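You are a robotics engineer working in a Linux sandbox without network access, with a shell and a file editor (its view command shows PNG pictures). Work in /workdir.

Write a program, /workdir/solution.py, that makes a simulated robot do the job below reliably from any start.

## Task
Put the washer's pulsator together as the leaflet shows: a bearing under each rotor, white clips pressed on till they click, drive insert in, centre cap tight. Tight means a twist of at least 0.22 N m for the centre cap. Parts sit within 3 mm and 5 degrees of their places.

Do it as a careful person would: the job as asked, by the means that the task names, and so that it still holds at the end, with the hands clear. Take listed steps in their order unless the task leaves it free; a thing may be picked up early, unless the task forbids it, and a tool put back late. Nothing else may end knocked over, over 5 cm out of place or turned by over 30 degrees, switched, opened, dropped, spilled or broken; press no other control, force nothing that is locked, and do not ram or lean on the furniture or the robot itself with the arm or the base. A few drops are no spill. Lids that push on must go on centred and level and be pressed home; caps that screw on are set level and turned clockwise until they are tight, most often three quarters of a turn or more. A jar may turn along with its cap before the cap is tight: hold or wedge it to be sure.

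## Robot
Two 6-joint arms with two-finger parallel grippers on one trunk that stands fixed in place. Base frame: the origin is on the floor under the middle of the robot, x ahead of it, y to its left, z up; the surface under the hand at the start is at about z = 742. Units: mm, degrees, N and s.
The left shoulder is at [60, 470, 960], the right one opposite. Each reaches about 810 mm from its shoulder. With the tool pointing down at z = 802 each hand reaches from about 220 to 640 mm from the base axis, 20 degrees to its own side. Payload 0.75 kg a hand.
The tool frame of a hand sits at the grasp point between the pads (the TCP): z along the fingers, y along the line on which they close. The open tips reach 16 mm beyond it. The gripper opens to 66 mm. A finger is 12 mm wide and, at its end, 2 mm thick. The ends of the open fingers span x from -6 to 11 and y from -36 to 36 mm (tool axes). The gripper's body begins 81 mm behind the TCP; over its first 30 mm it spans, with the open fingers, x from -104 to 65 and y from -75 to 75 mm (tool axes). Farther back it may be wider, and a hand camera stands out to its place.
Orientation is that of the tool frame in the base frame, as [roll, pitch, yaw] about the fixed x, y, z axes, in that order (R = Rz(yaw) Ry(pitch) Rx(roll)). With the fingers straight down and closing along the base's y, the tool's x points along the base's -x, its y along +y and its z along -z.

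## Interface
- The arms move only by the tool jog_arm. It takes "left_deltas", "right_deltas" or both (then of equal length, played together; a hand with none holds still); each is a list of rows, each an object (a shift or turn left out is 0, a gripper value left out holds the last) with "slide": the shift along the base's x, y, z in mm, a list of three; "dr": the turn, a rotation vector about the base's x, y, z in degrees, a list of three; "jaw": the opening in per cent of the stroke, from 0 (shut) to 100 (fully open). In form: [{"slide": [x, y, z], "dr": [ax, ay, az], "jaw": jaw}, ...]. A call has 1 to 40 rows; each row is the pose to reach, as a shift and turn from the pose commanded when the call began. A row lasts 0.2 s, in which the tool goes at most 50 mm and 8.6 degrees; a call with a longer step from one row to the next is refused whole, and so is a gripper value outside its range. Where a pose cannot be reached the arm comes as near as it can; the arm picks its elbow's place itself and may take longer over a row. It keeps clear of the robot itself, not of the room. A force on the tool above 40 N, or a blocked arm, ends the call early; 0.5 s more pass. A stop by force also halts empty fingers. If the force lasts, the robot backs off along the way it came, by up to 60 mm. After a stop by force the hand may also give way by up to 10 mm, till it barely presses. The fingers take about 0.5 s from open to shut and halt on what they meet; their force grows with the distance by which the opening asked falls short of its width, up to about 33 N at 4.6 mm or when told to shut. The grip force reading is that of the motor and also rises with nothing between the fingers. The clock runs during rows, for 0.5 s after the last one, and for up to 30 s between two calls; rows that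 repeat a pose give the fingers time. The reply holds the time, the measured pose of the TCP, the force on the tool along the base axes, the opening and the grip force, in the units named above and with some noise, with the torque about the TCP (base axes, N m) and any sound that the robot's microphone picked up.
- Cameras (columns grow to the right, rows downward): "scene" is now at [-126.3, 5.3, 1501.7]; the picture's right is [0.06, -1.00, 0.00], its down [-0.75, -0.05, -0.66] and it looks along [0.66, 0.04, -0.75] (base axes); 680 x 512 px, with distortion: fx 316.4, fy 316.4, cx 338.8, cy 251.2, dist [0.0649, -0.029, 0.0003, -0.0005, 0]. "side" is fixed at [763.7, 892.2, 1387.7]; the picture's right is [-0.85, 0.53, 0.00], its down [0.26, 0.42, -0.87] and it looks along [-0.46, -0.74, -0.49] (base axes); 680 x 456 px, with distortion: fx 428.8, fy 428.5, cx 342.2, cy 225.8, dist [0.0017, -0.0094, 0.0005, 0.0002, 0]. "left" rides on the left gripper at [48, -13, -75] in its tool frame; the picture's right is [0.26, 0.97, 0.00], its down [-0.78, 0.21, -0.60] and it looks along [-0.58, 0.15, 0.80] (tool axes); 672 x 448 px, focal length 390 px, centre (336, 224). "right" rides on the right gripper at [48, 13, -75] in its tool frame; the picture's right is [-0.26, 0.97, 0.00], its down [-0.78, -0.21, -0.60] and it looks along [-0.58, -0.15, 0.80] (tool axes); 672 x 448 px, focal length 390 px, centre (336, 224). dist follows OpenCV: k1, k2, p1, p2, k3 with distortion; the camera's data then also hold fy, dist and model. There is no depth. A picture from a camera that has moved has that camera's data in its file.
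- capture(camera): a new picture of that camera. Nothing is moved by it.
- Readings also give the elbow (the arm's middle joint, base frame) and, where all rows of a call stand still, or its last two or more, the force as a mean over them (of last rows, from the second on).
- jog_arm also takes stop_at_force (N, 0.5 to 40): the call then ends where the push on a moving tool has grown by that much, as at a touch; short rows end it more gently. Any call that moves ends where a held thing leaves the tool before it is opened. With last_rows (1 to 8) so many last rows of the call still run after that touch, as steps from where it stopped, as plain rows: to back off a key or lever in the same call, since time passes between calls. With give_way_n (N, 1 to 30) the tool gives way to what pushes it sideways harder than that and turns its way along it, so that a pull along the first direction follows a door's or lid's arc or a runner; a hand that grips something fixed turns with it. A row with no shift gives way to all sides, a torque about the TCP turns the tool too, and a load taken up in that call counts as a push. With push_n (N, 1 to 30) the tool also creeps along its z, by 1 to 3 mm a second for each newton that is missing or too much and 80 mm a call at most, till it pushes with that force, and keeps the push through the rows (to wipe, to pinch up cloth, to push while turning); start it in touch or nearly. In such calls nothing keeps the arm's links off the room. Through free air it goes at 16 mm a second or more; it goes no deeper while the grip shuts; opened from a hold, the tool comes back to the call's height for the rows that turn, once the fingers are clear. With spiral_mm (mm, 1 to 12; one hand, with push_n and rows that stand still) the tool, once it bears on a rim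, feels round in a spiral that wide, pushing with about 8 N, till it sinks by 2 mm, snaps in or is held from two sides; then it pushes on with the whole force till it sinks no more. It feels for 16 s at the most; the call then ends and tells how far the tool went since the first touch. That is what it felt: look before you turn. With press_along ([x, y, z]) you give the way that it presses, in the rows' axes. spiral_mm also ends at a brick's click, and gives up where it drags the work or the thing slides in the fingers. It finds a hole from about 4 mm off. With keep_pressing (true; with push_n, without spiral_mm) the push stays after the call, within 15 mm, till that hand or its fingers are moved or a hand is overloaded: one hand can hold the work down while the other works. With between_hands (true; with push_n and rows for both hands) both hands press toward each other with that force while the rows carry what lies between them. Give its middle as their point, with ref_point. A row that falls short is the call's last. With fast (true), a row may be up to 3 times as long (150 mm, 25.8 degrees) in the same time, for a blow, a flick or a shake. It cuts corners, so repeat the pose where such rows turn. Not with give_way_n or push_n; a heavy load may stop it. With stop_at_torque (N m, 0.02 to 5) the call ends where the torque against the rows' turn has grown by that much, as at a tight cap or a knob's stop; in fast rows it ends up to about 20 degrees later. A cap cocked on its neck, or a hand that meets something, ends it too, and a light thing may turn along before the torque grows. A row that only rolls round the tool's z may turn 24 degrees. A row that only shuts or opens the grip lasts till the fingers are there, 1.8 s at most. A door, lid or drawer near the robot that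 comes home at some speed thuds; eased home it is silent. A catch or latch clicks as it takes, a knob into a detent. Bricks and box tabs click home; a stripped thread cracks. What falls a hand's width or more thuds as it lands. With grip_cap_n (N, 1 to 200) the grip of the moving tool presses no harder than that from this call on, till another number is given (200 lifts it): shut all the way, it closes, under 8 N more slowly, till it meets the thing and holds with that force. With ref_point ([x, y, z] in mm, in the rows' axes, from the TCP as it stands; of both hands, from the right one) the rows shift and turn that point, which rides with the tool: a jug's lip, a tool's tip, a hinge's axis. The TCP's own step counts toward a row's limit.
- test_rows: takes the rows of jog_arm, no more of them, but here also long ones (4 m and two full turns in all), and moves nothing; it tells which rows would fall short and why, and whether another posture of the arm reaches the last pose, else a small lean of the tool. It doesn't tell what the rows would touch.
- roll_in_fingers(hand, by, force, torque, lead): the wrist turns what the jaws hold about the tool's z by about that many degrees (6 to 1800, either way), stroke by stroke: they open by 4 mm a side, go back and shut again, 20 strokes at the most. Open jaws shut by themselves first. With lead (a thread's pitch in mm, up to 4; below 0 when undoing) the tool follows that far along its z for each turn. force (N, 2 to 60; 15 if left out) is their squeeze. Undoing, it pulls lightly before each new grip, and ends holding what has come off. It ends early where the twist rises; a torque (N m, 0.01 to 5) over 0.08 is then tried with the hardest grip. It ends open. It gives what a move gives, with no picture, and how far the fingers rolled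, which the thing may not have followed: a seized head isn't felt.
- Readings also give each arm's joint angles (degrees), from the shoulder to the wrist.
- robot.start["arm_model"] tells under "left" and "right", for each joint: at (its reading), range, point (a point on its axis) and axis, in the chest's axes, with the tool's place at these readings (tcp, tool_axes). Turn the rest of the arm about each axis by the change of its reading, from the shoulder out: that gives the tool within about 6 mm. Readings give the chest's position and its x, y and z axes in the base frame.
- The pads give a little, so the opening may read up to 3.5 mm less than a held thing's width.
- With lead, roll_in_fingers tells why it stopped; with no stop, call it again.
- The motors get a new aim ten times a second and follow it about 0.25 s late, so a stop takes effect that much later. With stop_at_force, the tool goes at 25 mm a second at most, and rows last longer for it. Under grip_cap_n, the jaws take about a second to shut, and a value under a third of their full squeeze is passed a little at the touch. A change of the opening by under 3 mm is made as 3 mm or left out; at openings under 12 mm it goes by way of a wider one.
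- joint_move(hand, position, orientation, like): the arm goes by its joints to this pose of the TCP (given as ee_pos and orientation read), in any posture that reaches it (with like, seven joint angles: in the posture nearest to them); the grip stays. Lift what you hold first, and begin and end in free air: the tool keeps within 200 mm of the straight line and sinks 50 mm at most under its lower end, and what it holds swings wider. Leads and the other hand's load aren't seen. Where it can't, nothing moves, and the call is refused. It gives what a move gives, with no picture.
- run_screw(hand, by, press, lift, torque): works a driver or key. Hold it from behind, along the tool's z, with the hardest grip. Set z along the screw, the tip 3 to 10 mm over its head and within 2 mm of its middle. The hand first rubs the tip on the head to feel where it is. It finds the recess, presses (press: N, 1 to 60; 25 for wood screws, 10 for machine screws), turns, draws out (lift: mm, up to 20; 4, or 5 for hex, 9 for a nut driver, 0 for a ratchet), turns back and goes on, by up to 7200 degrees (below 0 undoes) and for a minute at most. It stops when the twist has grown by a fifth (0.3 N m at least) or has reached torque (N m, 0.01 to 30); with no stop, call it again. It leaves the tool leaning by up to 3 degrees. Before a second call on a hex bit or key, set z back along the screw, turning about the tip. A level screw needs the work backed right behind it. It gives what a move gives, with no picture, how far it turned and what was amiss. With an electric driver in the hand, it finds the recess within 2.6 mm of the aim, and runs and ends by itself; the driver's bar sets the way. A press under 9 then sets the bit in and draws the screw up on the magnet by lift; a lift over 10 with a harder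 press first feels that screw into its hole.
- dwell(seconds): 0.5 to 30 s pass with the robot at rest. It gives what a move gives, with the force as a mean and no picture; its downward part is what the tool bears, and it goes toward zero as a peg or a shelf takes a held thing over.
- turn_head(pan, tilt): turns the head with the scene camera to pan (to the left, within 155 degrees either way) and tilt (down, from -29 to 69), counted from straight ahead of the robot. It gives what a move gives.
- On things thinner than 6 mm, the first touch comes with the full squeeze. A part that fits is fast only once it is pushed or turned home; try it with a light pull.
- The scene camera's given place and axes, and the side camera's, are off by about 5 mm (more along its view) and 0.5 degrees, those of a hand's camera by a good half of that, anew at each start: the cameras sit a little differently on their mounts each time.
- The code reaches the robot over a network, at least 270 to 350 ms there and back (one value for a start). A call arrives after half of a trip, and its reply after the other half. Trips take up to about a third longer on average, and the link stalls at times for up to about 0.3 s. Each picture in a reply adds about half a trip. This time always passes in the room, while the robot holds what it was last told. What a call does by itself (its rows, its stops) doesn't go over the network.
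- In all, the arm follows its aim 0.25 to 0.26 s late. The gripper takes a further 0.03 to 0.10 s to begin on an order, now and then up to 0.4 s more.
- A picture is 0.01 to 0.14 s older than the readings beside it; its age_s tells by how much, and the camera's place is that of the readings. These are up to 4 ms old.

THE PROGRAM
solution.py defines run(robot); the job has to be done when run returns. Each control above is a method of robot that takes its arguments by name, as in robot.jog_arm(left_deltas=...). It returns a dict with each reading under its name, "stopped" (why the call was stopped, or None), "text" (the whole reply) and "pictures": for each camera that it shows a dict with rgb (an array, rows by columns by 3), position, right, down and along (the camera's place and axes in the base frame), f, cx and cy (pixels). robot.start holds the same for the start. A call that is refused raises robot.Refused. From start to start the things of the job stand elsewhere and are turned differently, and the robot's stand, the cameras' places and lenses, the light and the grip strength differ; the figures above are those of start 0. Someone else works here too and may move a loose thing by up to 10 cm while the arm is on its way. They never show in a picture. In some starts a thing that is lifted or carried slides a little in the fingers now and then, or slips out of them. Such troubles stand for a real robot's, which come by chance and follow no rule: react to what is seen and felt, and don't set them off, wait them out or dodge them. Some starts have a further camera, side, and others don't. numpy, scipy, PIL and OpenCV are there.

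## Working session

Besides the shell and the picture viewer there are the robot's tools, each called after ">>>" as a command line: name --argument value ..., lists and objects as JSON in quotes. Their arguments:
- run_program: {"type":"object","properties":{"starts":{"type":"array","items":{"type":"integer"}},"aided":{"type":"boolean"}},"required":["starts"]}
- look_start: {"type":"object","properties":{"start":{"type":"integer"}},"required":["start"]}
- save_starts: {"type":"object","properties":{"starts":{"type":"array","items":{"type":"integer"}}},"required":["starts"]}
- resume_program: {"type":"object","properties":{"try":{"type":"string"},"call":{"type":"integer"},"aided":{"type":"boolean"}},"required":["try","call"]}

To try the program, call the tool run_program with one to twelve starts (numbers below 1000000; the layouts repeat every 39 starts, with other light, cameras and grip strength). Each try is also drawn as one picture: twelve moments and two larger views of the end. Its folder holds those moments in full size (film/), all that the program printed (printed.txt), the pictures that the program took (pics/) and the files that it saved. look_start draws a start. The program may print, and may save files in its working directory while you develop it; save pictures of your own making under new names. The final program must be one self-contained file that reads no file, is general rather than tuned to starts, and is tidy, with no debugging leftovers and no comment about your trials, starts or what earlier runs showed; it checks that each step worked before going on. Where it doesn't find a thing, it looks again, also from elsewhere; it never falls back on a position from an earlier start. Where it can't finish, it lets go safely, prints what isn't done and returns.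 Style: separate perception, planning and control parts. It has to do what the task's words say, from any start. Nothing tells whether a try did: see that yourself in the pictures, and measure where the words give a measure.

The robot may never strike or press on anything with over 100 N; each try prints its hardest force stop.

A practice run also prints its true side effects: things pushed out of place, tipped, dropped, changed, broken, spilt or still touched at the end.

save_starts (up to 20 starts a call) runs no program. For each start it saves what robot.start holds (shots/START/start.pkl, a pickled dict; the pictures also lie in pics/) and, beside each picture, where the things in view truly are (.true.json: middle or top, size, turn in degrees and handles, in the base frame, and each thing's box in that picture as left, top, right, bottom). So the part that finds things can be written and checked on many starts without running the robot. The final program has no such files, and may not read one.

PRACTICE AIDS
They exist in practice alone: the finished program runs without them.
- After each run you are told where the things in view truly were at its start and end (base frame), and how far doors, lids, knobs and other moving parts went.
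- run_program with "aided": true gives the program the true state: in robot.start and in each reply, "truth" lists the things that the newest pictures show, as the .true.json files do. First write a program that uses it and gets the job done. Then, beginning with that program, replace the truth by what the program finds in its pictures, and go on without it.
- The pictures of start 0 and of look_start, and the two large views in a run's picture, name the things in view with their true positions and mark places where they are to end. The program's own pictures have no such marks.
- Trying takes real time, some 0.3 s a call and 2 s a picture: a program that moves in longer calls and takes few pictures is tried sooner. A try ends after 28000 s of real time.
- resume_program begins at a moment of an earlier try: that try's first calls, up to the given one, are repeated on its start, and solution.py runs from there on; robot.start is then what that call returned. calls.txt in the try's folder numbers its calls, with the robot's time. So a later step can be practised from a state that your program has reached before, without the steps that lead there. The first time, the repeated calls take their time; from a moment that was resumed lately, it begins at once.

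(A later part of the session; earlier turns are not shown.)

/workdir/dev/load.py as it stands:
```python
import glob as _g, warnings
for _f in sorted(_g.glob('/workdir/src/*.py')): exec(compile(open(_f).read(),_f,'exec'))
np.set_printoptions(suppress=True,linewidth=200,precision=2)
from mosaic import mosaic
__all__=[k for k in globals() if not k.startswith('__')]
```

```bash
cd /workdir && cat src/25_parts.py src/30_find.py src/60_arm.py
```

```text
# ---- The parts -----------------------------------------------------------------------

@dataclass(frozen=True, eq=False)
class Kind:
    """A kind of part. Its frame lies in its middle, with z up as it is fitted."""

    name: str
    radius: float
    height: float
    grip_width: float
    grip_level: float       # where along z the fingertips take it
    press_opening: float    # at which the fingertips bear on its top
    tilts: tuple            # at which it may come to rest
    outline: Outline
    two_way: bool = False   # both ends are alike
    six_sided: bool = False

    @cached_property
    def hull(self):
        """Points on its rims."""
        return np.vstack([circle(self.radius, -self.height / 2, 24), circle(self.radius, -3.0, 24),
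                          circle(self.grip_width / 2, self.height / 2, 24)])

    def rest_height(self, tilt):
        """Height of its middle over the ground that it lies on."""
        return -(self.hull @ rot(Y * tilt).T)[:, 2].min() - 1.5 * (self.six_sided and tilt == 90)


INSERT = Kind("drive insert", 11.0, 28.0, 19.0, 7.0, 11.0, (0, 60, 90), Outline(
    turned_edges([(9.6, -14), (11, -12.4), (11, 12.4), (9.6, 14)], (0, 1, 2, 3), sides=6)
    + hole_edge(5.1, 14, Z) + hole_edge(5.1, -14, -Z)), two_way=True, six_sided=True)
CAP = Kind("centre cap", 27.0, 31.0, 54.0, 0.0, 20.0, (0, 14, 28, 90, 180), Outline(
    turned_edges([(27, -15.5), (27, 11.2), (26.1, 14.5)], (0, 1, 2)) + hole_edge(22.5, -15.5, -Z)))
BEARING = Kind("bearing", 13.0, 8.0, 26.0, -1.0, 15.5, (0, 20), Outline(
    turned_edges([(12.2, -4), (13, -3.2), (13, 3.2), (12.2, 4)], (0, 3)) + hole_edge(6.3, 4, Z) + hole_edge(5.5, 3.2, Z)
    + hole_edge(6.3, -4, -Z) + hole_edge(5.5, -3.2, -Z)), two_way=True)
ROTOR = Kind("rotor", 28.0, 22.0, 22.0, 3.0, 13.0, (0, 20, 128, 180), Outline(
    turned_edges([(28, -11), (28, -8.8)], ()) + turned_edges([(11, -3), (11, 10.5)], (1,))[36:]
    + hole_edge(5.55, 10.5, Z) + hole_edge(5.7, -11, -Z)))
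CLIP = Kind("clip", 10.0, 13.0, 20.0, -1.5, 5.0, (0, 45, 90, 135, 180), Outline(
    turned_edges([(10, -6.5), (10, 5.5), (9.75, 6.4)], (0, 2)) + hole_edge(3.5, -6.5, -Z)))
KINDS = (INSERT, CAP, BEARING, ROTOR, CLIP)
UPSIDE_DOWN = Pose(R=rot(Y * 180))


@dataclass(eq=False)
class Part:
    kind: Kind
    pose: Pose
    match: float = 1.0


@dataclass(frozen=True, eq=False)
class Seat:
    """A part's place on the disc. Its levels are those of the part's foot."""

    name: str
    kind: Kind
    place: np.ndarray
    mouth: float        # where it has to be centred
    entered: float      # below this it has found its way in
    resting: float      # how far it goes in by itself
    home: float

    def pose(self, level):
        return Pose(self.place + Z * (level + self.kind.height / 2))


SEATS = [Seat("drive insert", INSERT, np.zeros(3), HUB_TOP, 8.0, -0.5, -0.5),
         Seat("centre cap", CAP, np.zeros(3), HUB_TOP, 10.2, 8.0, 1.0),
         *(Seat(f"{name} {kind.name}", kind, peg, *levels)
           for kind, *levels in ((BEARING, PEG_SHOULDER, 32.5, 29.0, -0.5), (ROTOR, PEG_SHOULDER, 24.0, 7.5, 7.5),
                                 (CLIP, PEG_TOP, 33.3, 31.0, 30.0))
           for name, peg in zip(("far", "left", "right"), PEGS))]


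# ---- Loose parts ---------------------------------------------------------------------

TONES = {       # least and greatest lightness, warmth and greenness, as in View.tones
    INSERT: ((3.6, -0.15, -0.08), (6, 0.25, 0.1)), CLIP: ((4.9, -0.15, -0.08), (6, 0.16, 0.1)),
    CAP: ((3.6, -1.5, -0.3), (6, -0.2, 0.14)), ROTOR: ((3.6, -1.5, 0.05), (6, -0.06, 0.7)),
    BEARING: ((3.6, -0.05, -0.05), (6, 0.9, 0.3))}
LARGE, SMALL = (CAP, ROTOR), (INSERT, BEARING, CLIP)


def find_lumps(view, disc):
    """Points on bench, board and disc where a part may lie, each with the kinds that it may be of.

    Large parts show as patches of a cool colour, small ones as spots where edges run in all directions.
    """
    scale = view.focal[0] / (view.pose.p[2] - disc.p[2] + 15)

    def blurred(image, size):
        return cv2.GaussianBlur(image.astype(np.float32), (0, 0), size * scale)

    cool = view.tones[..., 1] < -0.22
    edges = View({**view.picture, "rgb": cv2.medianBlur(view.rgb, int(7 * scale) | 1)}, view.pose).edges
    edges = edges * (blurred(cool, 3) < 0.1)[..., None]
    local, lumps = view.at(disc.inverse() @ view.pose), []
    for kinds, response, least in ((LARGE, blurred(cool, 14) - blurred(cool, 35), 0.25),
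                                   (SMALL, blurred(np.linalg.norm(edges, axis=2), 8)
                                    - np.linalg.norm(blurred(edges, 8), axis=2), 0.08)):
        peaks = (response == ndimage.maximum_filter(response, int(20 * scale))) & (response > least)
        for pixel in np.argwhere(peaks)[:, ::-1]:
            point = local.on_level(pixel, 8.0)
            if ground_level(point) < 0:
                point = local.on_level(pixel, BOARD_TOP + 4)
            if -250 < point[0] < 250 and abs(point[1]) < 600 and view.shows(disc @ point):
                lumps.append((disc @ point, kinds))
    return lumps


def resting_poses(kind, view, point, disc):
    """Ways in which a part may lie where a view shows a point."""
    local = disc.inverse() @ point
    levels = set(ground_level(local + circle(22, 0, 8)))
    if kind is BEARING and np.linalg.norm((BOARD_PINS - local)[:, :2], axis=1).min() < 18:
        levels = {BOARD_TOP + 4}
    for level, tilt in product(levels, kind.tilts):
        if tilt % 90 and level > min(levels):
            continue
        middle = view.on_level(view.project(point), disc.p[2] + level + kind.rest_height(tilt))
        turn = 180 if kind.two_way and tilt == 90 else 360 if tilt % 180 else 60 if kind.six_sided else 1
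        for yaw in range(0, turn, 15 if turn < 360 else 30 if tilt == 90 else 45):
            yield Pose(middle, rot(Z * yaw) @ rot(Y * tilt)).spun(30 * kind.six_sided)


def lies_level(pose):
    return abs(wrap(angle_between(pose.axis, Z), 90)) < 2


def refit(kind, view, pose):
    """The part that matches a view best, near a resting pose."""
    tilt, height = (0.05, 1.5) if lies_level(pose) else (12, 3)
    turn = 15 if kind.six_sided or abs(pose.axis[2]) < 0.999 else 0.05
    scale = view.focal[0] / norm(pose.p - view.pose.p)
    reaches = np.maximum(2, np.array([0.24, 0.2, 0.14, 0.08, 0]) * min(kind.radius, 18) * scale)
    pose = kind.outline.fit([view], pose, pose, (20, 20, height, tilt, tilt, turn), reaches=reaches)
    return Part(kind, pose, float(kind.outline.match(view, pose)[0]))


def plausible(part, view, disc):
    """Whether a part is mostly in view, has its kind's colour, and rests on the ground clear of hub and ribs."""
    kind, local = part.kind, disc.inverse() @ part.pose
    inner = part.pose @ (0.65 * kind.hull)
    if view.shows(part.pose @ kind.hull).mean() < 0.75 or not view.shows(inner).any():
        return False
    tones = np.median(sample(view.tones, view.project(inner[view.shows(inner)])[None])[0], 0)
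    hull = local @ kind.hull
    sunk = (ground_level(hull, -6.0) - hull[:, 2]).max()
    foot = hull[hull[:, 2] < hull[:, 2].min() + 2].mean(0)
    afloat = foot[2] - ground_level(foot, 3.0) - 4 * (kind is BEARING)
    tilt = angle_between(local.axis, Z)
    return ((tones > TONES[kind][0]).all() and (tones < TONES[kind][1]).all() and max(sunk, afloat) < 7
            and np.abs(np.array(kind.tilts) - tilt).min() < 25
            and np.linalg.norm((RIBS - local.p)[:, :2], axis=1).min() > 5 and norm(local.p[:2]) > 25)


def recognise(view, point, disc, kinds, reach=14.0):
    """The part that explains the most edges near a point; or None."""
    def merit(part):
        length = part.kind.outline.trace(view, part.pose)[3].sum() * norm(part.pose.p - view.pose.p)
        return (part.match + 0.05 * lies_level(part.pose) - 0.35) * length ** 0.8

    parts = []
    for kind in kinds:
        poses = kind.outline.slide(view, list(resting_poses(kind, view, point, disc)), reach, keep_height=True)
        poses = [pose for pose in poses if lies_level(pose)][:4] + [pose for pose in poses if not lies_level(pose)][:3]
        parts += [refit(kind, view, pose) for pose in poses]
    return max((part for part in parts if part.match > 0.5 and plausible(part, view, disc)), key=merit, default=None)


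def find_again(part, view, reach):
    """A part as a new view shows it within reach (mm) of its known place; or None."""
    slid = part.kind.outline.slide(view, [part.pose], reach, keep_height=True)[0]
    found = max((refit(part.kind, view, pose) for pose in (part.pose, slid)), key=lambda fit: fit.match)
    log('again', found.pose.p - part.pose.p, rotvec(found.pose.R @ part.pose.R.T), found.match)  #dev
    dump(tag='fit', kind=part.kind.name, pose=found.pose, what='again')  #dev
    return found if found.match > 0.5 else None


def find_in_fingers(kind, view, held):
    """A part's pose in the tool's frame, after it may have slid or swung from the pose in which it was held."""
    expected, outline = view.tool @ held, kind.outline
    kept = outline.fit([view], expected, expected, (1.5, 1.5, 0.15, 0.1, 0.1, 0.5), expected.R)
    swung = [expected.turned(rot(view.tool.R[:, 1] * angle), view.tool @ FINGERTIPS) for angle in range(-40, 41, 10)]
    moved = max((outline.fit([view], pose, pose, (3, 1.5, 3, 1, 5, 1), view.tool.R)
                 for pose in [kept] + outline.slide(view, swung, 7.0)[:3]), key=lambda pose: outline.match(view, pose)[0])
    pose = moved if outline.match(view, moved)[0] > outline.match(view, kept)[0] + 0.08 else kept
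    log_hand(kind, view, expected, kept, moved, pose is moved)  #dev
    return view.tool.inverse() @ pose


def find_on_seat(seat, view, disc):
    """The level at which a slanted view shows a part on its seat, straight or cocked; or None."""
    outline = seat.kind.outline.above(1.0 if seat.kind is INSERT else -np.inf)
    for cocks, play in (([Z * 0], 0.1), (circle(12, 0, 8), 1.0)):
        poses = [disc @ seat.pose(level) @ Pose(R=rot(cock))
                 for level in np.arange(seat.home - 3 + 4 * play, seat.mouth + 9, 0.25 + play / 2) for cock in cocks]
        rough = max(poses, key=lambda pose: outline.match(view, pose)[0])
        pose = outline.fit([view], rough, rough, (play, play, 3, 4 * play, 4 * play, 1))
        level, match = (disc.inverse() @ pose.p)[2] - seat.kind.height / 2, outline.match(view, pose)[0]
        log('on seat', seat.name, level, match, round(angle_between(pose.axis, Z)), 'TRUE', true_on(seat))  #dev
        dump(tag='fit', kind=seat.kind.name, pose=pose, what='seat', disc=disc, seat=seat.name)  #dev
        if match > 0.45 + 0.1 * play:
            return level
    return None


# ======================================================================================
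# Control
# ======================================================================================

class Trouble(Exception):
    """A step did not work."""


class DiscLost(Trouble):
    """The disc does not show where it should."""


class Link:
    """The line to the robot; keeps its newest readings, and notes when a clip is heard to snap."""

    def __init__(self, robot):
        self.robot = robot
        self.readings = robot.start
        self.snapped = False

    def call(self, name, **arguments):
        try:
            reply = getattr(self.robot, name)(**arguments)
        except self.robot.Refused as refusal:
            raise Trouble(f"{name} was refused: {refusal}") from refusal
        if "left_ee_pos" in reply:
            self.readings = reply
        self.snapped |= any(line.startswith("heard") and "snap" in line for line in reply["text"].splitlines())
        return reply

    def view(self, camera):
        return View(self.call("capture", camera=camera)["pictures"][camera])

    def read_pose(self, side):
        roll, pitch, yaw = self.readings[f"{side}_orientation"]
        return Pose(self.readings[f"{side}_ee_pos"], rot(Z * yaw) @ rot(Y * pitch) @ rot(X * roll))


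def joint_friction(side, q):
    """How far each joint sags from its command, and how far friction holds it back when it moves."""
    tool, jac = forward(side, q, with_jacobian=True)
    upper, fore = np.sin(np.radians([q[1] + UPPER_ARM_CRANK, q[1] + q[2]]))
    load = upper + 0.83 * fore + 0.18 * (rot(-Z * q[0]) @ tool.axis)[0]
    sag = np.array([0, load, 0.27 * fore, -0.6 * jac[2, 3] / HAND, 0.07 - 0.33 * jac[2, 4] / HAND, 0])
    return sag, np.array([0.13, 0.46 + 0.48 * abs(load), 0.35, 0.12, 0.16, 0.12])


class Arm:
    """Moves one arm through true (calibrated) tool poses, leading its joints by their sag and friction."""

    STIFFNESS = np.array([50.0, 265.0, 250.0, 80.0, 130.0, 10.4]) * 1000    # N mm per radian
    ROW_SHIFT, ROW_TURN, ROWS = 48.0, 8.3, 40

    def __init__(self, link, side, calibration):
        self.link, self.side, self.calibration = link, side, calibration
        self.q = self._joints_at(link.read_pose(side))
        self._start_afresh()

    errors = property(lambda self: self.calibration.errors[self.side])
    pose = property(lambda self: self.errors.tool(self.q))
    target = property(lambda self: self.errors.tool(self.planned))
    opening = property(lambda self: self.link.readings[f"{self.side}_finger_gap"])
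    force = property(lambda self: np.array(self.link.readings.get(f"{self.side}_mean force")
                                           or self.link.readings[f"{self.side}_force"]))
    torque = property(lambda self: np.array(self.link.readings[f"{self.side}_torque"]))

    def _start_afresh(self):
        """Guesses the command from the readings; the next free move corrects the guess in full."""
        self.planned = self.turning_point = self.q
        self.way = np.zeros(6)
        self.aim = self._aim_for(self.q)
        self.trim_gain = 1.0

    def _joints_at(self, read):
        """The joint readings, sharpened by the finer reading of the tool's pose."""
        q = np.delete(np.array(self.link.readings[f"{self.side}_joint angles"], float), 2)
        q *= (-1, 1, 1, -1, 1, -1) if self.side == "left" else 1
        tool, jac = forward(self.side, q, with_jacobian=True)
        jac[:3] = np.radians(jac[:3])
        miss = np.r_[read.p - tool.p, rotvec(read.R @ tool.R.T)]
        return q + np.linalg.solve(jac.T @ jac + np.eye(6), jac.T @ miss)

    def look(self):
        """A picture from the hand's camera, with the camera's calibrated pose."""
        view = self.link.view(self.side)
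        self.q = self._joints_at(view.pose @ self.errors.given_mount.inverse())
        return View(view.picture, self.pose @ self.errors.mount, self.pose, self.opening)

    def _send(self, aims, opening=None, **options):
        """Plays commanded poses."""
        steps, last = [], self.aim
        for aim in aims:
            shift, turn = last.gap_to(aim)
            count = int(max(shift / self.ROW_SHIFT, turn / self.ROW_TURN)) + 1
            steps += [last.toward(aim, (i + 1) / count) for i in range(count)]
            last = aim
        jaw = {} if opening is None else {"jaw": float(np.clip(100 * opening / STROKE, 0, 100))}
        for first in range(0, len(steps), self.ROWS):
            batch = steps[first:first + self.ROWS]
            rows = [{"slide": (step.p - self.aim.p).tolist(), "dr": rotvec(step.R @ self.aim.R.T).tolist(), **jaw}
                    for step in batch]
            stopped = self.link.call("jog_arm", **{f"{self.side}_deltas": rows}, **options)["stopped"]
            self.aim, self.q = batch[-1], self._joints_at(self.link.read_pose(self.side))
            if stopped:
                self._start_afresh()
                raise Trouble(f"the {self.side} arm stopped: {stopped}")

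    def _aim_for(self, q, push=np.zeros(3)):
        """The command that brings the joints to q against their friction and, there, exerts a push (N)."""
        sag, friction = joint_friction(self.side, q)
        tool, jac = forward(self.side, q + self.errors.offsets(q), with_jacobian=True)
        wind = np.degrees(jac.T @ np.r_[push, np.cross(tool.R @ FINGERTIPS, push)] / self.STIFFNESS)
        return forward(self.side, q - sag + self.way * friction + wind)

    def follow(self, poses, opening=None, trim=True, rest=2, push=np.zeros(3), **options):
        """Passes through the poses, one a row.

        trim says that nothing holds the tool up at the end: what it misses there is the command's own error,
        and later moves make up for it.
        """
        aims = []
        for pose in poses:
            q = self.errors.readings(pose)
            travel, way = q - self.turning_point, self.way
            self.way = np.where(np.abs(travel) > 0.2 * joint_friction(self.side, q)[1], np.sign(travel), way)
            self.turning_point = np.where(travel * self.way > 0, q, self.turning_point)
            if (way != self.way)[1:3].any() and not aims:
                aims.append(self._aim_for(self.planned, push))
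            aims.append(self._aim_for(q, push))
            self.planned = q
        self._send(aims + aims[-1:] * rest, opening, **options)
        if trim:
            self.aim = Pose(self.aim.p + self.trim_gain * (self.pose.p - self.target.p),
                            rot(self.trim_gain ** 2 * rotvec(self.pose.R @ self.target.R.T)) @ self.aim.R)
            self.trim_gain = max(0.4, 0.6 * self.trim_gain)

    def line(self, goal, step=20.0, **options):
        """Moves straight to a pose."""
        self.follow(straight_path(self.target, goal, step), **options)

    def creep(self, goal, step=3.0, give=4.0):
        """Moves straight to a pose, a short step a call; returns False if the tool is held up on the way."""
        way = unit(goal.p - self.target.p)
        for pose in straight_path(self.target, goal, step):
            self.follow([pose], trim=False)
            if (pose.p - self.pose.p) @ way > give:
                return False
        return True

    def miss(self, point):
        """How far a point of the tool's frame is from where it was sent."""
        return self.pose @ point - self.target @ point

    def make_up_for(self, miss):
        self.aim = self.aim.shifted(0.7 * miss)

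    def come_down(self, goal, point, tolerance):
        """Lowers the tool to a pose, anew till a point of the tool's frame arrives that close to its line."""
        for _ in range(6):
            self.line(goal.shifted(Z * 15), step=8, trim=False)
            self.creep(goal)
            miss = self.miss(point)
            log('come down', miss)  #dev
            if norm(miss[:2]) < tolerance and abs(miss[2]) < 2:
                break
            self.make_up_for(miss)

    def relax(self):
        """Takes all strain off the arm where it stands."""
        self.planned = self.turning_point = self.q
        self.way = np.zeros(6)
        self._send([self._aim_for(self.q)] * 2)

    def press(self, pose, push, rows=3):
        """Builds up a push (N) at a pose where the tool is held up, with the joints ready to follow it."""
        self.planned = self.turning_point = self.errors.readings(pose)
        self.way = np.tanh((self.errors.readings(pose.shifted(unit(push))) - self.planned) / 0.015)
        aim = self._aim_for(self.planned, push)
        self._send([self.aim.toward(aim, (i + 1) / rows) for i in range(rows)] + [aim] * 2)

    def set_opening(self, opening, rest=1, **options):
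        self._send([self.aim] * (1 + rest), opening, **options)
```

```bash
cd /workdir && cat src/00_head.py src/10_camera.py src/15_outline.py src/20_calib.py
```

```text
"""Assembles a washer's pulsator in the leaflet's order: insert, cap, bearings, rotors, clips.

Units are mm, degrees and N. The file has four parts: geometry, perception, planning, control.
"""
from contextlib import suppress
from dataclasses import dataclass, replace
from functools import cached_property
from itertools import product

import cv2
import numpy as np
from scipy import ndimage
from scipy.optimize import least_squares
from scipy.spatial import ConvexHull, cKDTree

# ======================================================================================
# Geometry
# ======================================================================================

X, Y, Z = np.eye(3)


def norm(v):
    return float(np.linalg.norm(v))


def unit(v):
    return np.asarray(v, float) / max(norm(v), 1e-12)


def rot(vector):
    """Rotation matrix of a rotation vector."""
    return cv2.Rodrigues(np.radians(np.asarray(vector, float)))[0]


def rotvec(matrix):
    """Rotation vector of a rotation matrix."""
    skew = np.array([matrix[2, 1] - matrix[1, 2], matrix[0, 2] - matrix[2, 0], matrix[1, 0] - matrix[0, 1]])
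    if np.trace(matrix) < -0.99:
        return np.degrees(cv2.Rodrigues(matrix)[0].ravel())
    return unit(skew) * np.degrees(np.arctan2(norm(skew), np.trace(matrix) - 1))


def angle_between(a, b):
    return float(np.degrees(np.arctan2(norm(np.cross(a, b)), np.dot(a, b))))


def swing(a, b):
    """The smallest rotation that takes direction a to direction b."""
    axis = np.cross(a, b)
    return rot((unit(axis) if norm(axis) > 1e-9 else X) * angle_between(a, b))


def heading(v):
    return float(np.degrees(np.arctan2(v[1], v[0])))


def wrap(angle, period=360.0):
    return (angle + period / 2) % period - period / 2


def circle(radius, z, count=48, first=0.0):
    a = np.radians(first) + np.arange(count) * 2 * np.pi / count
    return np.column_stack([radius * np.cos(a), radius * np.sin(a), np.full(count, float(z))])


class Pose:
    """A rigid frame: origin p and axes R (columns)."""

    def __init__(self, p=(0, 0, 0), R=None):
        self.p = np.array(p, float)
        self.R = np.eye(3) if R is None else R

    def __matmul__(self, other):
        if isinstance(other, Pose):
            return Pose(self.p + self.R @ other.p, self.R @ other.R)
        return np.asarray(other, float) @ self.R.T + self.p

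    @property
    def axis(self):
        return self.R[:, 2]

    def inverse(self):
        return Pose(-self.R.T @ self.p, self.R.T)

    def shifted(self, shift):
        return Pose(self.p + shift, self.R)

    def turned(self, R, about):
        return Pose(about + R @ (self.p - about), R @ self.R)

    def spun(self, angle):
        """Turned about its own axis."""
        return Pose(self.p, self.R @ rot(Z * angle))

    def toward(self, other, share):
        return Pose(self.p + share * (other.p - self.p), rot(share * rotvec(other.R @ self.R.T)) @ self.R)

    def gap_to(self, other):
        """Distance and angle to another pose."""
        return norm(other.p - self.p), norm(rotvec(other.R @ self.R.T))


# The arms: waist, shoulder, elbow, forearm roll, wrist pitch and tool roll.
SIDES = ("left", "right")
SHOULDER = {"left": np.array([60.0, 470.0, 960.0]), "right": np.array([60.0, -470.0, 960.0])}
UPPER_ARM, UPPER_ARM_CRANK, FOREARM, HAND = 305.7, 11.31, 299.9, 199.8
STROKE = 66.0
FINGERTIPS = np.array([3.4, 0.0, 16.0])


def finger_section(back):
    """Bounds of a finger that far behind its tip: least and greatest x, inner and outer y beyond the opening."""
    return -1.5 - 0.357 * back, 8.3 + 0.204 * back, 0.098 * back, 2.1 + 0.433 * back


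def outside_finger(points, finger, opening):
    """How far points of the tool's frame lie outside each of the five faces of a finger (1 or -1)."""
    back = FINGERTIPS[2] - points[..., 2]
    x, y = points[..., 0], finger * points[..., 1] - opening / 2
    low, high, inner, outer = finger_section(back)
    return np.stack([-back, low - x, x - high, inner - y, y - outer], -1)


def forward(side, q, with_jacobian=False):
    """Tool pose at joint angles q; the Jacobian is per radian."""
    waist = rot(Z * q[0])
    elbow = SHOULDER[side] + waist @ rot(Y * (q[1] + UPPER_ARM_CRANK))[:, 2] * UPPER_ARM
    forearm = waist @ rot(Y * (q[1] + q[2]))
    wrist = elbow + forearm[:, 2] * FOREARM
    hand = forearm @ rot(Z * q[3]) @ rot(Y * q[4])
    tool = Pose(wrist + hand[:, 2] * HAND, hand @ rot(Z * q[5]))
    if not with_jacobian:
        return tool
    axes = np.array([Z, waist[:, 1], waist[:, 1], forearm[:, 2], hand[:, 1], hand[:, 2]])
    pivots = np.array([SHOULDER[side], SHOULDER[side], elbow, wrist, wrist, wrist])
    return tool, np.vstack([np.cross(axes, tool.p - pivots).T, axes.T])


def stretch(side, tool):
    """Distance from the shoulder to the wrist."""
    return norm(tool.p - tool.axis * HAND - SHOULDER[side])


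def inverse(side, tool):
    """Joint angles for a tool pose, elbow up; beyond the reach, those of the stretched arm."""
    wrist = tool.p - tool.axis * HAND - SHOULDER[side]
    span = min(norm(wrist), UPPER_ARM + FOREARM - 1e-3)
    slope = angle_between(Z, wrist)
    upper = np.degrees(np.arccos((UPPER_ARM ** 2 + span ** 2 - FOREARM ** 2) / (2 * UPPER_ARM * span)))
    lower = np.degrees(np.arccos((FOREARM ** 2 + span ** 2 - UPPER_ARM ** 2) / (2 * FOREARM * span)))
    m = (rot(Z * heading(wrist)) @ rot(Y * (slope + lower))).T @ tool.R
    return np.array([heading(wrist), slope - upper - UPPER_ARM_CRANK, upper + lower + UPPER_ARM_CRANK,
                     heading(m[:, 2]), angle_between(Z, m[:, 2]), heading([-m[2, 0], m[2, 1]])])


def hand_axes(facing, lean):
    """Tool axes with the fingers closing level: the camera faces that way, and the fingers lean out that way."""
    return rot(Z * facing) @ rot(Y * (180 - lean))


# The disc's frame: origin in the middle of its dotted face, x through a peg.
DISC_RADIUS = 140.0
BOARD_TOP, BENCH_TOP = -28.0, -40.0
BOARD_HALF = np.array([160.0, 420.0])
BOARD_PINS = np.array([(x, 215.0, BOARD_TOP) for x in (-100.0, -10.0, 80.0)])
PEGS = circle(88.0, 0.0, 3)
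PEG_SHOULDER, PEG_TOP = 30.0, 36.0
HUB_TOP = 12.7
RIBS = np.array([rot(Z * angle) @ (x, y, np.interp(x, (38, 115, 135), (6, 23, 14)))
                 for angle in (60, 180, 300) for x in range(38, 136, 4) for y in (-4, 4)])


def ground_level(points, margin=0.0):
    """Height of bench, board or disc under points of the disc's frame."""
    level = np.where((np.abs(points[..., :2]) < BOARD_HALF + margin).all(-1), BOARD_TOP, BENCH_TOP)
    return np.where(np.hypot(points[..., 0], points[..., 1]) < DISC_RADIUS + margin, 0.0, level)


# ======================================================================================
# Perception
# ======================================================================================

class View:
    """A picture with the pose of its camera (axes: right, down, along); for a hand's, also of tool and fingers."""

    def __init__(self, picture, pose=None, tool=None, opening=None):
        self.picture, self.tool, self.opening = picture, tool, opening
        self.rgb = picture["rgb"]
        if pose is None:
            u, _, vt = np.linalg.svd(np.column_stack([picture[k] for k in ("right", "down", "along")]))
            pose = Pose(picture["position"], u @ vt)
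        self.pose = pose
        self.focal = np.array([picture["f"], picture.get("fy", picture["f"])], float)
        self.centre = np.array([picture["cx"], picture["cy"]], float) - 0.5
        self.bulge = tuple(picture.get("dist", (0.0, 0.0)))[:2]

    def at(self, pose):
        return View(self.picture, pose)

    def project(self, points):
        local = (points - self.pose.p) @ self.pose.R
        u = local[..., :2] / np.maximum(local[..., 2:], 1.0)
        if any(self.bulge):
            r2 = np.minimum((u ** 2).sum(-1, keepdims=True), 2.6)
            u = u * (1 + self.bulge[0] * r2 + self.bulge[1] * r2 ** 2)
        return u * self.focal + self.centre

    def rays(self, pixels):
        """Lines of sight through pixels of a picture without distortion."""
        u = (np.asarray(pixels, float) - self.centre) / self.focal
        return np.concatenate([u, np.ones_like(u[..., :1])], -1) @ self.pose.R.T

    def on_level(self, pixels, z):
        rays = self.rays(pixels)
        return self.pose.p + rays * (z - self.pose.p[2]) / np.minimum(rays[..., 2:], -1e-3)

    def inside(self, pixels, margin=0.0):
        return ((pixels >= margin) & (pixels <= np.array(self.rgb.shape[1::-1]) - 1 - margin)).all(-1)

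    def shows(self, points):
        """Which points lie in the picture and not behind a finger."""
        shown = self.inside(self.project(points), 3.0)
        if self.tool is None:
            return shown
        eye, local = self.tool.inverse() @ self.pose.p, self.tool.inverse() @ points
        for finger in (1, -1):
            near, far = (outside_finger(end, finger, self.opening) - 0.6 for end in (eye, local))
            crossing = near / (near - far + 1e-9)
            enters = np.where(near > far, crossing, 0).max(-1)
            leaves = np.where(near > far, 1, crossing).min(-1)
            shown &= enters >= leaves
        return shown

    @cached_property
    def tones(self):
        """Lightness and two colour differences on a logarithmic scale."""
        logs = np.log(cv2.GaussianBlur(self.rgb.astype(np.float32), (0, 0), 0.8) + 25)
        return logs @ np.float32([[0.33, 0.6, -0.5], [0.34, 0, 1], [0.33, -0.6, -0.5]])

    @cached_property
    def edges(self):
        """Sharp edges as vectors up to length one, pointing at twice the angle of the edge's normal."""
        fine = self.tones - cv2.GaussianBlur(self.tones, (0, 0), 4)
        gx, gy, fx, fy = (cv2.Sobel(image, -1, i, 1 - i, scale=1 / 8) for image in (self.tones, fine) for i in (1, 0))
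        power = np.maximum((gx * fx + gy * fy).sum(2), 0)
        scale = power / (power + 0.016 ** 2) / ((gx * gx + gy * gy).sum(2) + 1e-9)
        return np.dstack([(gx * gx - gy * gy).sum(2), 2 * (gx * gy).sum(2)]) * scale[..., None]


def sample(image, pixels):
    """The image's values on a two-dimensional array of pixel positions."""
    pixels = np.clip(pixels, -1e4, 1e4).astype(np.float32)
    return cv2.remap(image, pixels, None, cv2.INTER_LINEAR, borderMode=cv2.BORDER_REPLICATE)


def disk(diameter):
    return cv2.getStructuringElement(cv2.MORPH_ELLIPSE, (int(diameter) | 1,) * 2)


# ---- The disc ------------------------------------------------------------------------

def dot_pattern():
    """The drain holes in the disc's face: eight rings, left blank around the ribs and pegs."""
    dots = np.vstack([circle(46 + 11.5 * ring, 0.0, count, 60.0)
                      for ring, count in enumerate((24, 30, 39, 45, 51, 57, 63, 72))])
    off_rib = np.radians(wrap(np.degrees(np.arctan2(dots[:, 1], dots[:, 0])) - 60, 120))
    from_rib = np.hypot(dots[:, 0], dots[:, 1]) * np.abs(np.sin(off_rib))
    return dots[(from_rib > 17) & (cKDTree(PEGS).query(dots)[0] > 38)]


DOTS = dot_pattern()
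DOT_TREE = cKDTree(DOTS)


def spot_disc(view, height):
    """Rough pose of the disc in an overview, as a white round on an oblong of wood; or None."""
    cell = 5.0
    gx, gy = np.meshgrid(np.arange(0, 1100, cell), np.arange(-1000, 1000, cell), indexing="ij")
    pixels = view.project(np.dstack([gx, gy, np.full_like(gx, height)]))
    top = sample(view.rgb, pixels).astype(np.float32) * view.inside(pixels)[..., None]
    warmth = (top[..., 0] - top[..., 2]) / (top.max(2) + 20)
    wood = np.clip((warmth - 0.14) / 0.12, 0, 1) * (top[..., 0] > 110)
    white = (1 - wood) * np.clip((top.min(2) - 110) / 70, 0, 1)
    face = disk(2 * DISC_RADIUS / cell).astype(np.float32)
    whiteness = cv2.filter2D(white, -1, face / face.sum())
    kx, ky = np.mgrid[-95:96, -95:96] * cell
    best = (0.0, None)
    for yaw in np.arange(-60, 60, 1.5):
        local = np.dstack([kx, ky]) @ rot(Z * yaw)[:2, :2]
        beyond = (np.abs(local) - BOARD_HALF * 0.96).max(2)
        middle = np.hypot(kx, ky) < DISC_RADIUS
        board = (beyond < 0) & ~middle
        kernel = (board - 0.5 * ((beyond > 10) & (beyond < 40)) - 2.0 * middle) / board.sum()
        score = cv2.filter2D(wood, -1, kernel.astype(np.float32)) * whiteness
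        at = np.unravel_index(score.argmax(), score.shape)
        if score[at] > best[0]:
            best = (score[at], Pose([gx[at], gy[at], height], rot(Z * yaw)))
    return best[1] if best[0] > 0.2 else None


def find_dots(rgb):
    """Middles of small dark spots on a light ground."""
    grey = cv2.GaussianBlur(rgb.astype(np.float32).mean(2), (0, 0), 0.8)
    ground = cv2.morphologyEx(grey, cv2.MORPH_CLOSE, np.ones((21, 21), np.uint8))
    depth = (1 - grey / np.maximum(ground, 1)) * (ground > 70)
    found = np.empty((0, 2))
    for level in (0.3, 0.14):
        count, labels, boxes, _ = cv2.connectedComponentsWithStats((depth > level).astype(np.uint8))
        x, y, w, h, area = boxes.T
        keep = np.flatnonzero((area >= 4) & (np.maximum(w, h) <= 24) & (area >= 0.5 * w * h) & (x > 1) & (y > 1)
                              & (x + w < rgb.shape[1] - 1) & (y + h < rgb.shape[0] - 1))
        if len(keep):
            new = np.array(ndimage.center_of_mass(depth - level + 0.02, labels, keep))[:, ::-1]
            found = np.vstack([found, new[cKDTree(found).query(new)[0] > 4] if len(found) else new])
    return found


def _camera_from_dots(view, pixels, dots, guess, doubt):
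    """Gauss-Newton steps for the camera's pose, drawn lightly toward the guess."""
    pose, u = view.pose, (pixels - view.centre) / view.focal
    pull = np.diag(np.repeat([1 / doubt, 300 / doubt], 3) ** 2) * (0.5 / view.focal[0]) ** 2
    for _ in range(2):
        local = pose.inverse() @ dots
        x, y, w, o = local[:, 0] / local[:, 2], local[:, 1] / local[:, 2], 1 / local[:, 2], np.zeros(len(dots))
        jac = np.vstack([np.column_stack([-w, o, x * w, x * y, -1 - x * x, y]),
                         np.column_stack([o, -w, y * w, 1 + y * y, -x * y, -x])])
        back = pose.inverse() @ guess
        step = np.linalg.solve(jac.T @ jac + pull, jac.T @ np.r_[u[:, 0] - x, u[:, 1] - y]
                               + pull @ np.r_[back.p, np.radians(rotvec(back.R))])
        pose = pose @ Pose(step[:3], rot(np.degrees(step[3:])))
    return view.at(pose)


def camera_over_disc(view, disc, doubt):
    """The hand camera's pose in the disc's frame, from the dots; or None.

    doubt (mm) is how far the disc may appear from where the view's pose would put it.
    """
    guess = view.at(disc.inverse() @ view.pose)
    pixels = find_dots(view.rgb)
    pixels = pixels[np.linalg.norm(guess.on_level(pixels, 0.0), axis=1) < DISC_RADIUS + doubt]
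    if len(pixels) < 12:
        return None
    flat = guess.on_level(pixels, 0.0)
    irregular = np.abs(cKDTree(flat).query(flat, 4)[0][:, 1:] - 11.8).max(1)
    fits = []
    for seed in np.argsort(irregular + np.linalg.norm(flat - guess.pose.p, axis=1) / 100)[:12:3]:
        spread = np.linalg.norm(flat - flat[seed], axis=1)
        for match in DOT_TREE.query_ball_point(flat[seed], doubt):
            fit = guess.at(guess.pose.shifted(DOTS[match] - flat[seed]))
            for radius, slack in ((26, 3), (40, 3), (60, 3), (100, 3), (160, 2.5), (400, 2), (400, 1), (400, 0.5)):
                miss, nearest = DOT_TREE.query(fit.on_level(pixels, 0.0))
                good = (miss < slack) & (spread < radius)
                if good.sum() < 4:
                    break
                fit = _camera_from_dots(fit, pixels[good], DOTS[nearest[good]], guess.pose, doubt / 2)
            else:
                fits.append((int(good.sum()) + 3 * (fit.pose.gap_to(guess.pose)[0] < 5), fit.pose))
    if not fits:
        return None
    count, pose = max(fits, key=lambda fit: fit[0])
    rival = max((n for n, other in fits if pose.gap_to(other)[0] > 4), default=0)
    lead = 1.0 if pose.gap_to(guess.pose)[0] < 5 else 1.3
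    return pose if count >= max(14, lead * rival, 0.3 * len(pixels)) else None


# ---- Outlines ------------------------------------------------------------------------

def straight_edge(a, b, faces=(None, None), sharp=True, spacing=2.5):
    """Short pieces of an edge, each a row: middle, run, the normals of its two faces, and whether it is sharp."""
    count = max(1, round(norm(b - a) / spacing))
    normals = [np.zeros(3) if face is None else face for face in faces]
    return [np.r_[a + (i + 0.5) / count * (b - a), (b - a) / count, normals[0], normals[1], sharp]
            for i in range(count)]


def turned_edges(profile, creases, sides=36):
    """Edges of a solid turned from a profile of (radius, z); those not named as creases show only in silhouette."""
    rings = np.array([circle(radius, z, sides) for radius, z in profile])
    ahead = np.roll(rings, -1, 1)
    faces = np.cross(ahead[:-1] - rings[1:], ahead[1:] - rings[:-1])
    faces = np.concatenate([[np.tile(-Z, (sides, 1))], faces / np.linalg.norm(faces, axis=2, keepdims=True),
                            [np.tile(Z, (sides, 1))]])
    pieces = []
    for i, k in np.ndindex(len(rings), sides):
        pieces += straight_edge(rings[i, k], ahead[i, k], faces[i:i + 2, k], i in creases)
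        if i:
            pieces += straight_edge(rings[i - 1, k], rings[i, k], faces[i, [k - 1, k]], sides <= 6)
    return pieces


def hole_edge(radius, z, face):
    rim = circle(radius, z, 20)
    return [piece for k in range(20) for piece in straight_edge(rim[k - 1], rim[k], (face, face))]


class Outline:
    """The edges of a solid, to be matched with pictures."""

    def __init__(self, pieces):
        self.pieces = np.array(pieces)
        self.points, self.runs, self.face_a, self.face_b, sharp = np.split(self.pieces, [3, 6, 9, 12], 1)
        self.sharp = sharp[:, 0] > 0

    def above(self, level):
        return Outline(self.pieces[self.points[:, 2] > level])

    def trace(self, view, pose):
        """The pieces that a view shows: their points, pixels, normals in the picture and lengths in pixels."""
        sight = pose.inverse() @ view.pose.p - self.points
        a, b = (sight * self.face_a).sum(1) >= 0, (sight * self.face_b).sum(1) >= 0
        facing = (a != b) | (a & self.sharp)
        points, runs = pose @ self.points[facing], self.runs[facing] @ pose.R.T
        shown = view.shows(points)
        pixels = view.project(points[shown])
        along = view.project(points[shown] + runs[shown]) - pixels
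        lengths = np.linalg.norm(along, axis=1) + 1e-9
        return points[shown], pixels, along[:, ::-1] * (1, -1) / lengths[:, None], lengths

    def match(self, view, pose, shifts=((0.0, 0.0),), edges=None):
        """For each shift in the picture, the share of the outline that lies on edges."""
        _, pixels, normals, lengths = self.trace(view, pose)
        if len(pixels) < 6:
            return np.zeros(len(shifts))
        found = sample(view.edges if edges is None else edges, np.asarray(shifts)[:, None] + pixels)
        doubled = np.column_stack([normals[:, 0] ** 2 - normals[:, 1] ** 2, 2 * normals.prod(1)])
        return (found * doubled).sum(2) @ lengths / lengths.sum()

    def slide(self, view, poses, reach, keep_height=False):
        """Each pose moved across the view, by up to reach (mm), to its best match; the best comes first."""
        scale = view.focal[0] / (view.pose.inverse() @ poses[0].p)[2]
        blur = max(1.0, 0.6 * scale)
        edges = cv2.GaussianBlur(view.edges, (0, 0), blur)
        steps = np.arange(-reach * scale, reach * scale + 1, 1.4 * blur)
        shifts = np.dstack(np.meshgrid(steps, steps)).reshape(-1, 2)
        found = []
        for pose in poses:
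            scores = self.match(view, pose, shifts, edges)
            moved = pose.p + view.pose.R[:, :2] @ shifts[scores.argmax()] / scale
            if keep_height:
                moved = view.on_level(view.project(moved), pose.p[2])
            found.append((scores.max(), Pose(moved, pose.R)))
        return [pose for _, pose in sorted(found, key=lambda item: -item[0])]

    def _pulls(self, view, pose, reach):
        """For each piece: how it moves with the pose, how far off the nearest edge lies, and its weight."""
        points, pixels, normals, lengths = self.trace(view, pose)
        if not len(points):
            return np.empty((0, 8))
        steps = np.arange(-reach - 1, reach + 1.1, 0.25)
        tones = sample(view.tones, pixels[:, None] + normals[:, None] * steps[:, None])
        slope = ndimage.gaussian_filter1d(np.linalg.norm(tones[:, 6:] - tones[:, :-6], axis=2) / 1.5, 1.5)
        middle, steps = slope[:, 1:-1], steps[4:-4]
        merit = ((middle > slope[:, :-2]) & (middle >= slope[:, 2:])) * middle ** 2 / (middle ** 2 + 0.035 ** 2)
        best = (merit * (1 - 0.4 * (steps / reach) ** 2)).argmax(1)
        moves = np.column_stack([((view.project(points + 0.1 * e) - pixels) * normals).sum(1) * 10 for e in np.eye(3)])
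        return np.column_stack([moves, np.radians(np.cross(points - pose.p, moves)), steps[best],
                                merit[np.arange(len(best)), best] * np.minimum(lengths / 8, 1)])

    def fit(self, views, pose, expected, spread, axes=np.eye(3), reaches=(7, 5, 3, 2)):
        """Draws a pose onto the edges. spread: how far it may be from the expected one, along and about the axes."""
        frame = np.kron(np.eye(2), axes)
        hold = frame @ np.diag(1 / np.square(spread)) @ frame.T
        for reach in reaches:
            pulls = np.vstack([self._pulls(view, pose, reach) for view in views])
            jac, miss, step = pulls[:, :6], pulls[:, 6], np.zeros(6)
            back = hold @ np.r_[expected.p - pose.p, rotvec(expected.R @ pose.R.T)]
            for slack in (reach, reach / 2, reach / 4):
                weighted = jac.T * pulls[:, 7] / (1 + ((miss - jac @ step) / slack) ** 2)
                step = np.linalg.solve(weighted @ jac + hold, weighted @ miss + back)
            pose = Pose(pose.p + step[:3], rot(step[3:]) @ pose.R)
        return pose


def find_fingertips(views):
    """Where the middle of the open fingertips lies in the camera's frame, from pictures with unlike backgrounds."""
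    pieces = []
    for finger in (1, -1):
        def corner(back, x, y):
            bounds = finger_section(back)
            return np.array([bounds[x], finger * (views[0].opening / 2 + bounds[y]), FINGERTIPS[2] - back]) - FINGERTIPS
        pieces += (straight_edge(corner(0, 0, 2), corner(0, 1, 2), spacing=1.5)
                   + straight_edge(corner(1, 0, 2), corner(36, 0, 2)) + straight_edge(corner(1, 1, 3), corner(27, 1, 3)))
    fingers = Outline(pieces)
    blend = View({**views[0].picture, "rgb": np.mean([view.rgb for view in views], 0)}, Pose())
    expected = views[0].pose.inverse() @ views[0].tool @ Pose(FINGERTIPS)
    rough = fingers.slide(blend, [expected.shifted(Z * depth) for depth in (-4, 0, 4)], 8.0)[0]
    return fingers.fit([blend], rough, expected, (4, 4, 4, 0.4, 0.4, 0.4), reaches=(10, 7, 5, 3, 2)).p


# ---- Calibration ---------------------------------------------------------------------

class ArmErrors:
    """How an arm differs from its readings: joint offsets, sag, and the camera's seat on its mount."""

    SPREAD = np.array([2, 1.5, 1.5, 3, 3, 3, 0.6, 0.4, 3, 3, 3, 0.3, 0.3, 0.3])

    def __init__(self, side, mount, values=None):
        self.side, self.given_mount = side, mount
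        self.values = np.zeros(len(self.SPREAD)) if values is None else values
        self.mount = Pose(mount.p + self.values[8:11], rot(self.values[11:14]) @ mount.R)

    def offsets(self, q):
        upper, fore = np.sin(np.radians([q[1] + UPPER_ARM_CRANK, q[1] + q[2]]))
        hand = np.sin(np.radians(q[1] + q[2] + q[4] * np.cos(np.radians(q[3]))))
        loads = np.array([0.65 * upper + 0.35 * fore + 0.1 * hand, 0.8 * fore + 0.25 * hand]) - 0.7
        return self.values[:6] + np.r_[0, self.values[6:8] * loads, 0, 0, 0]

    def tool(self, q):
        """Where the tool truly is at these readings."""
        return forward(self.side, q + self.offsets(q))

    def readings(self, tool):
        """The readings at which the tool truly has this pose."""
        q = inverse(self.side, tool)
        return q - self.offsets(q - self.values[:6])


class Calibration:
    """Estimates the disc's pose and both arms' errors from hand-camera sightings of the disc."""

    def __init__(self, mounts):
        self.errors = {side: ArmErrors(side, mounts[side]) for side in SIDES}
        self.sightings = []
        self.fingertips = {}
        self.rough_disc = self.disc = None

    def start_at(self, rough_disc):
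        self.rough_disc = self.disc = rough_disc
        self.sightings = []

    def _unpack(self, x):
        disc = Pose(self.rough_disc.p + x[:3], rot(Z * x[3]) @ self.rough_disc.R)
        return disc, {side: ArmErrors(side, self.errors[side].given_mount, values)
                      for side, values in zip(SIDES, np.split(x[4:], 2))}

    def _misfit(self, x):
        disc, errors = self._unpack(x)
        terms = [x / np.r_[25, 25, 15, 4, ArmErrors.SPREAD, ArmErrors.SPREAD]]
        for side, q, camera in self.sightings:
            seen = errors[side].tool(q) @ errors[side].mount @ camera.inverse()
            terms += [(seen.p - disc.p) / 0.6, rotvec(seen.R @ disc.R.T) / 0.12]
        terms += [(errors[side].mount @ seen - FINGERTIPS) / 0.12 for side, seen in self.fingertips.items()]
        return np.concatenate(terms)

    def solve(self):
        yaw = rotvec(self.disc.R @ self.rough_disc.R.T)[2]
        x = np.concatenate([self.disc.p - self.rough_disc.p, [yaw]] + [self.errors[side].values for side in SIDES])
        self.disc, self.errors = self._unpack(least_squares(self._misfit, x, loss="soft_l1", f_scale=3, max_nfev=15).x)
```

```bash
cd /workdir && cat dev/build.sh dev/ed.py dev/res.py dev/rd.py; ls dev; ls; ls runs | tail -15
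```

```text
#!/bin/sh
# build.sh final | build.sh [harness files]
cd /workdir
if [ "$1" = final ]; then cat src/*.py | grep -v '#dev$' > solution.py; else cat src/*.py dev/common.py "$@" > solution.py; fi
python3 -m py_compile solution.py && wc -l solution.py
def sub(f,a,b):
    f='/workdir/'+f; s=open(f).read(); assert s.count(a)==1,(f,a,s.count(a)); open(f,'w').write(s.replace(a,b))
def between(f,a,b,new):
    f='/workdir/'+f; s=open(f).read(); i=s.index(a); j=s.index(b,i) if b else len(s); open(f,'w').write(s[:i]+new+s[j:])
import sys,glob,re,os
HOME={'insert':-0.6,'cap':1.0,'bearing':-0.6,'rotor':7.4,'clip':29.9}
for d in sorted(glob.glob(f'/workdir/runs/{sys.argv[1]}_*'),key=lambda d:int(d.split('start')[-1])):
    if not os.path.exists(d+'/log.txt'): print(d,'no log'); continue
    L=open(d+'/log.txt').read().split('\n'); n=int(d.split('start')[-1])
    res=[l for l in L if 'RESULT' in l]; bad=[]
    for l in L:
        m=re.match(r'\s*\d+ END (\w+ (\w+)) (.*)',l)
        if m:
            v=[float(x) for x in re.findall(r'-?\d+\.?\d*',m[3])]
            if not v: bad.append(m[1]+':unseen') if m[2] not in('insert','bearing') else None
            elif abs(v[2]-HOME[m[2]])>1.2 or abs(v[0])+abs(v[1])>4 or min(v[3],180-v[3])>3:
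                if not(m[2]=='bearing' and abs(v[0])+abs(v[1])>60): bad.append(f'{m[1]}:{[round(x) for x in v]}')
    cnt=lambda k:sum(k in l for l in L)
    print(f'{n}(L{n%39})',res[0].strip()[:70] if res else 'NO RESULT '+L[-2][:60],'snaps',cnt('heard: snap'),'miss',cnt('MISSED'),'strokes',cnt('STROKE'),'moved',cnt('MOVED'),'xfers',cnt('=='),bad[:3])
    k=0
    for l in L:
        if 'TROUBLE' in l or ('!!' in l and 'heard: snap' not in l):
            k+=1
            if k<=int(sys.argv[2] if len(sys.argv)>2 else 6): print('    ',l.strip()[:150])
import pickle,glob,sys
from load import *
def records(run):
    f=open(f'/workdir/runs/{run}/D.pkl','rb'); out=[]
    while 1:
        try: out.append(pickle.load(f))
        except EOFError: return out
import functools,os
@functools.cache
def _files(run):
    fs=sorted((f for f in glob.glob(f'/workdir/runs/{run}/pics/*.png') if not os.path.basename(f).startswith('000')),key=lambda f:int(os.path.basename(f).split('_')[0]))
    ns=[int(l.split()[0]) for l in open(f'/workdir/runs/{run}/calls.txt') if 'capture' in l]
    assert len(fs)==len(ns),(len(fs),len(ns))
    return dict(zip(ns,fs))
def pic_file(run,n): return _files(run)[n]
def P(t): return Pose(*t)
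def view_of(run,d):
    rgb=cv2.imread(pic_file(run,d['n']))[...,::-1].copy()
    v=View({**d['pic'],'rgb':rgb},P(d['cam']),P(d['tool']),d['gap']); v.n=d['n']; v.truth=d.get('truth'); v.disc=P(d['disc']) if d['disc'] else None; return v
BYNAME={k.name:k for k in (INSERT,CAP,BEARING,ROTOR,CLIP)}
def crop(v,items,size=160,out=420,at=None,text=''):
    c=v.project(items[0][1].p) if at is None else np.array(at,float); s=out/size
    M=np.float32([[s,0,out/2-s*c[0]],[0,s,out/2-s*c[1]]]); im=cv2.warpAffine(v.rgb,M,(out,out),flags=cv2.INTER_CUBIC)
    for (k,ps),col in zip(items,[(255,0,0),(0,255,0),(0,0,255)]*9):
        for p in k.outline.trace(v,ps)[1]: cv2.circle(im,tuple(np.round((p-c)*s+out/2).astype(int).tolist()),1,col,-1)
    cv2.putText(im,f'{v.n} {text}',(3,14),0,.45,(255,255,0),1); return im
def sheet(ims,name,cols=3):
    ims=list(ims)
    while len(ims)%cols: ims.append(ims[0]*0)
    cv2.imwrite(f'/workdir/tmp/{name}.png',np.vstack([np.hstack(ims[i:i+cols]) for i in range(0,len(ims),cols)])[...,::-1])
an5.py
brief.sh
build.sh
cal0.py
common.py
crop0.py
crop1.py
dims.py
dots0.py
dots1.py
dots2.py
ds.py
ed.py
fing0.py
fits.py
kin.py
layouts.py
load.py
mosaic.py
nosight.py
plot.py
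pr.sh
rd.py
res.py
seg.sh
t_close.py
t_fing.py
t_plan.py
t_plan2.py
t_spot.py
t_surv.py
tab.py
truth.py
tw.py
x1.py
x10.py
x11.py
x12.py
x13.py
x14.py
x15.py
x16.py
x17.py
x2.py
x3.py
x4.py
x5.py
x6.py
x7.py
x8.py
x9.py
xhead.py
xlib.py
xpick.py
__pycache__
dev
pics
runs
shots
solution.py
src
start0
tmp
029_start52
030_start52
031_start69
032_start78
032_start79
032_start80
032_start81
032_start82
032_start83
032_start84
032_start85
032_start87
032_start88
032_start90
032_start93
```

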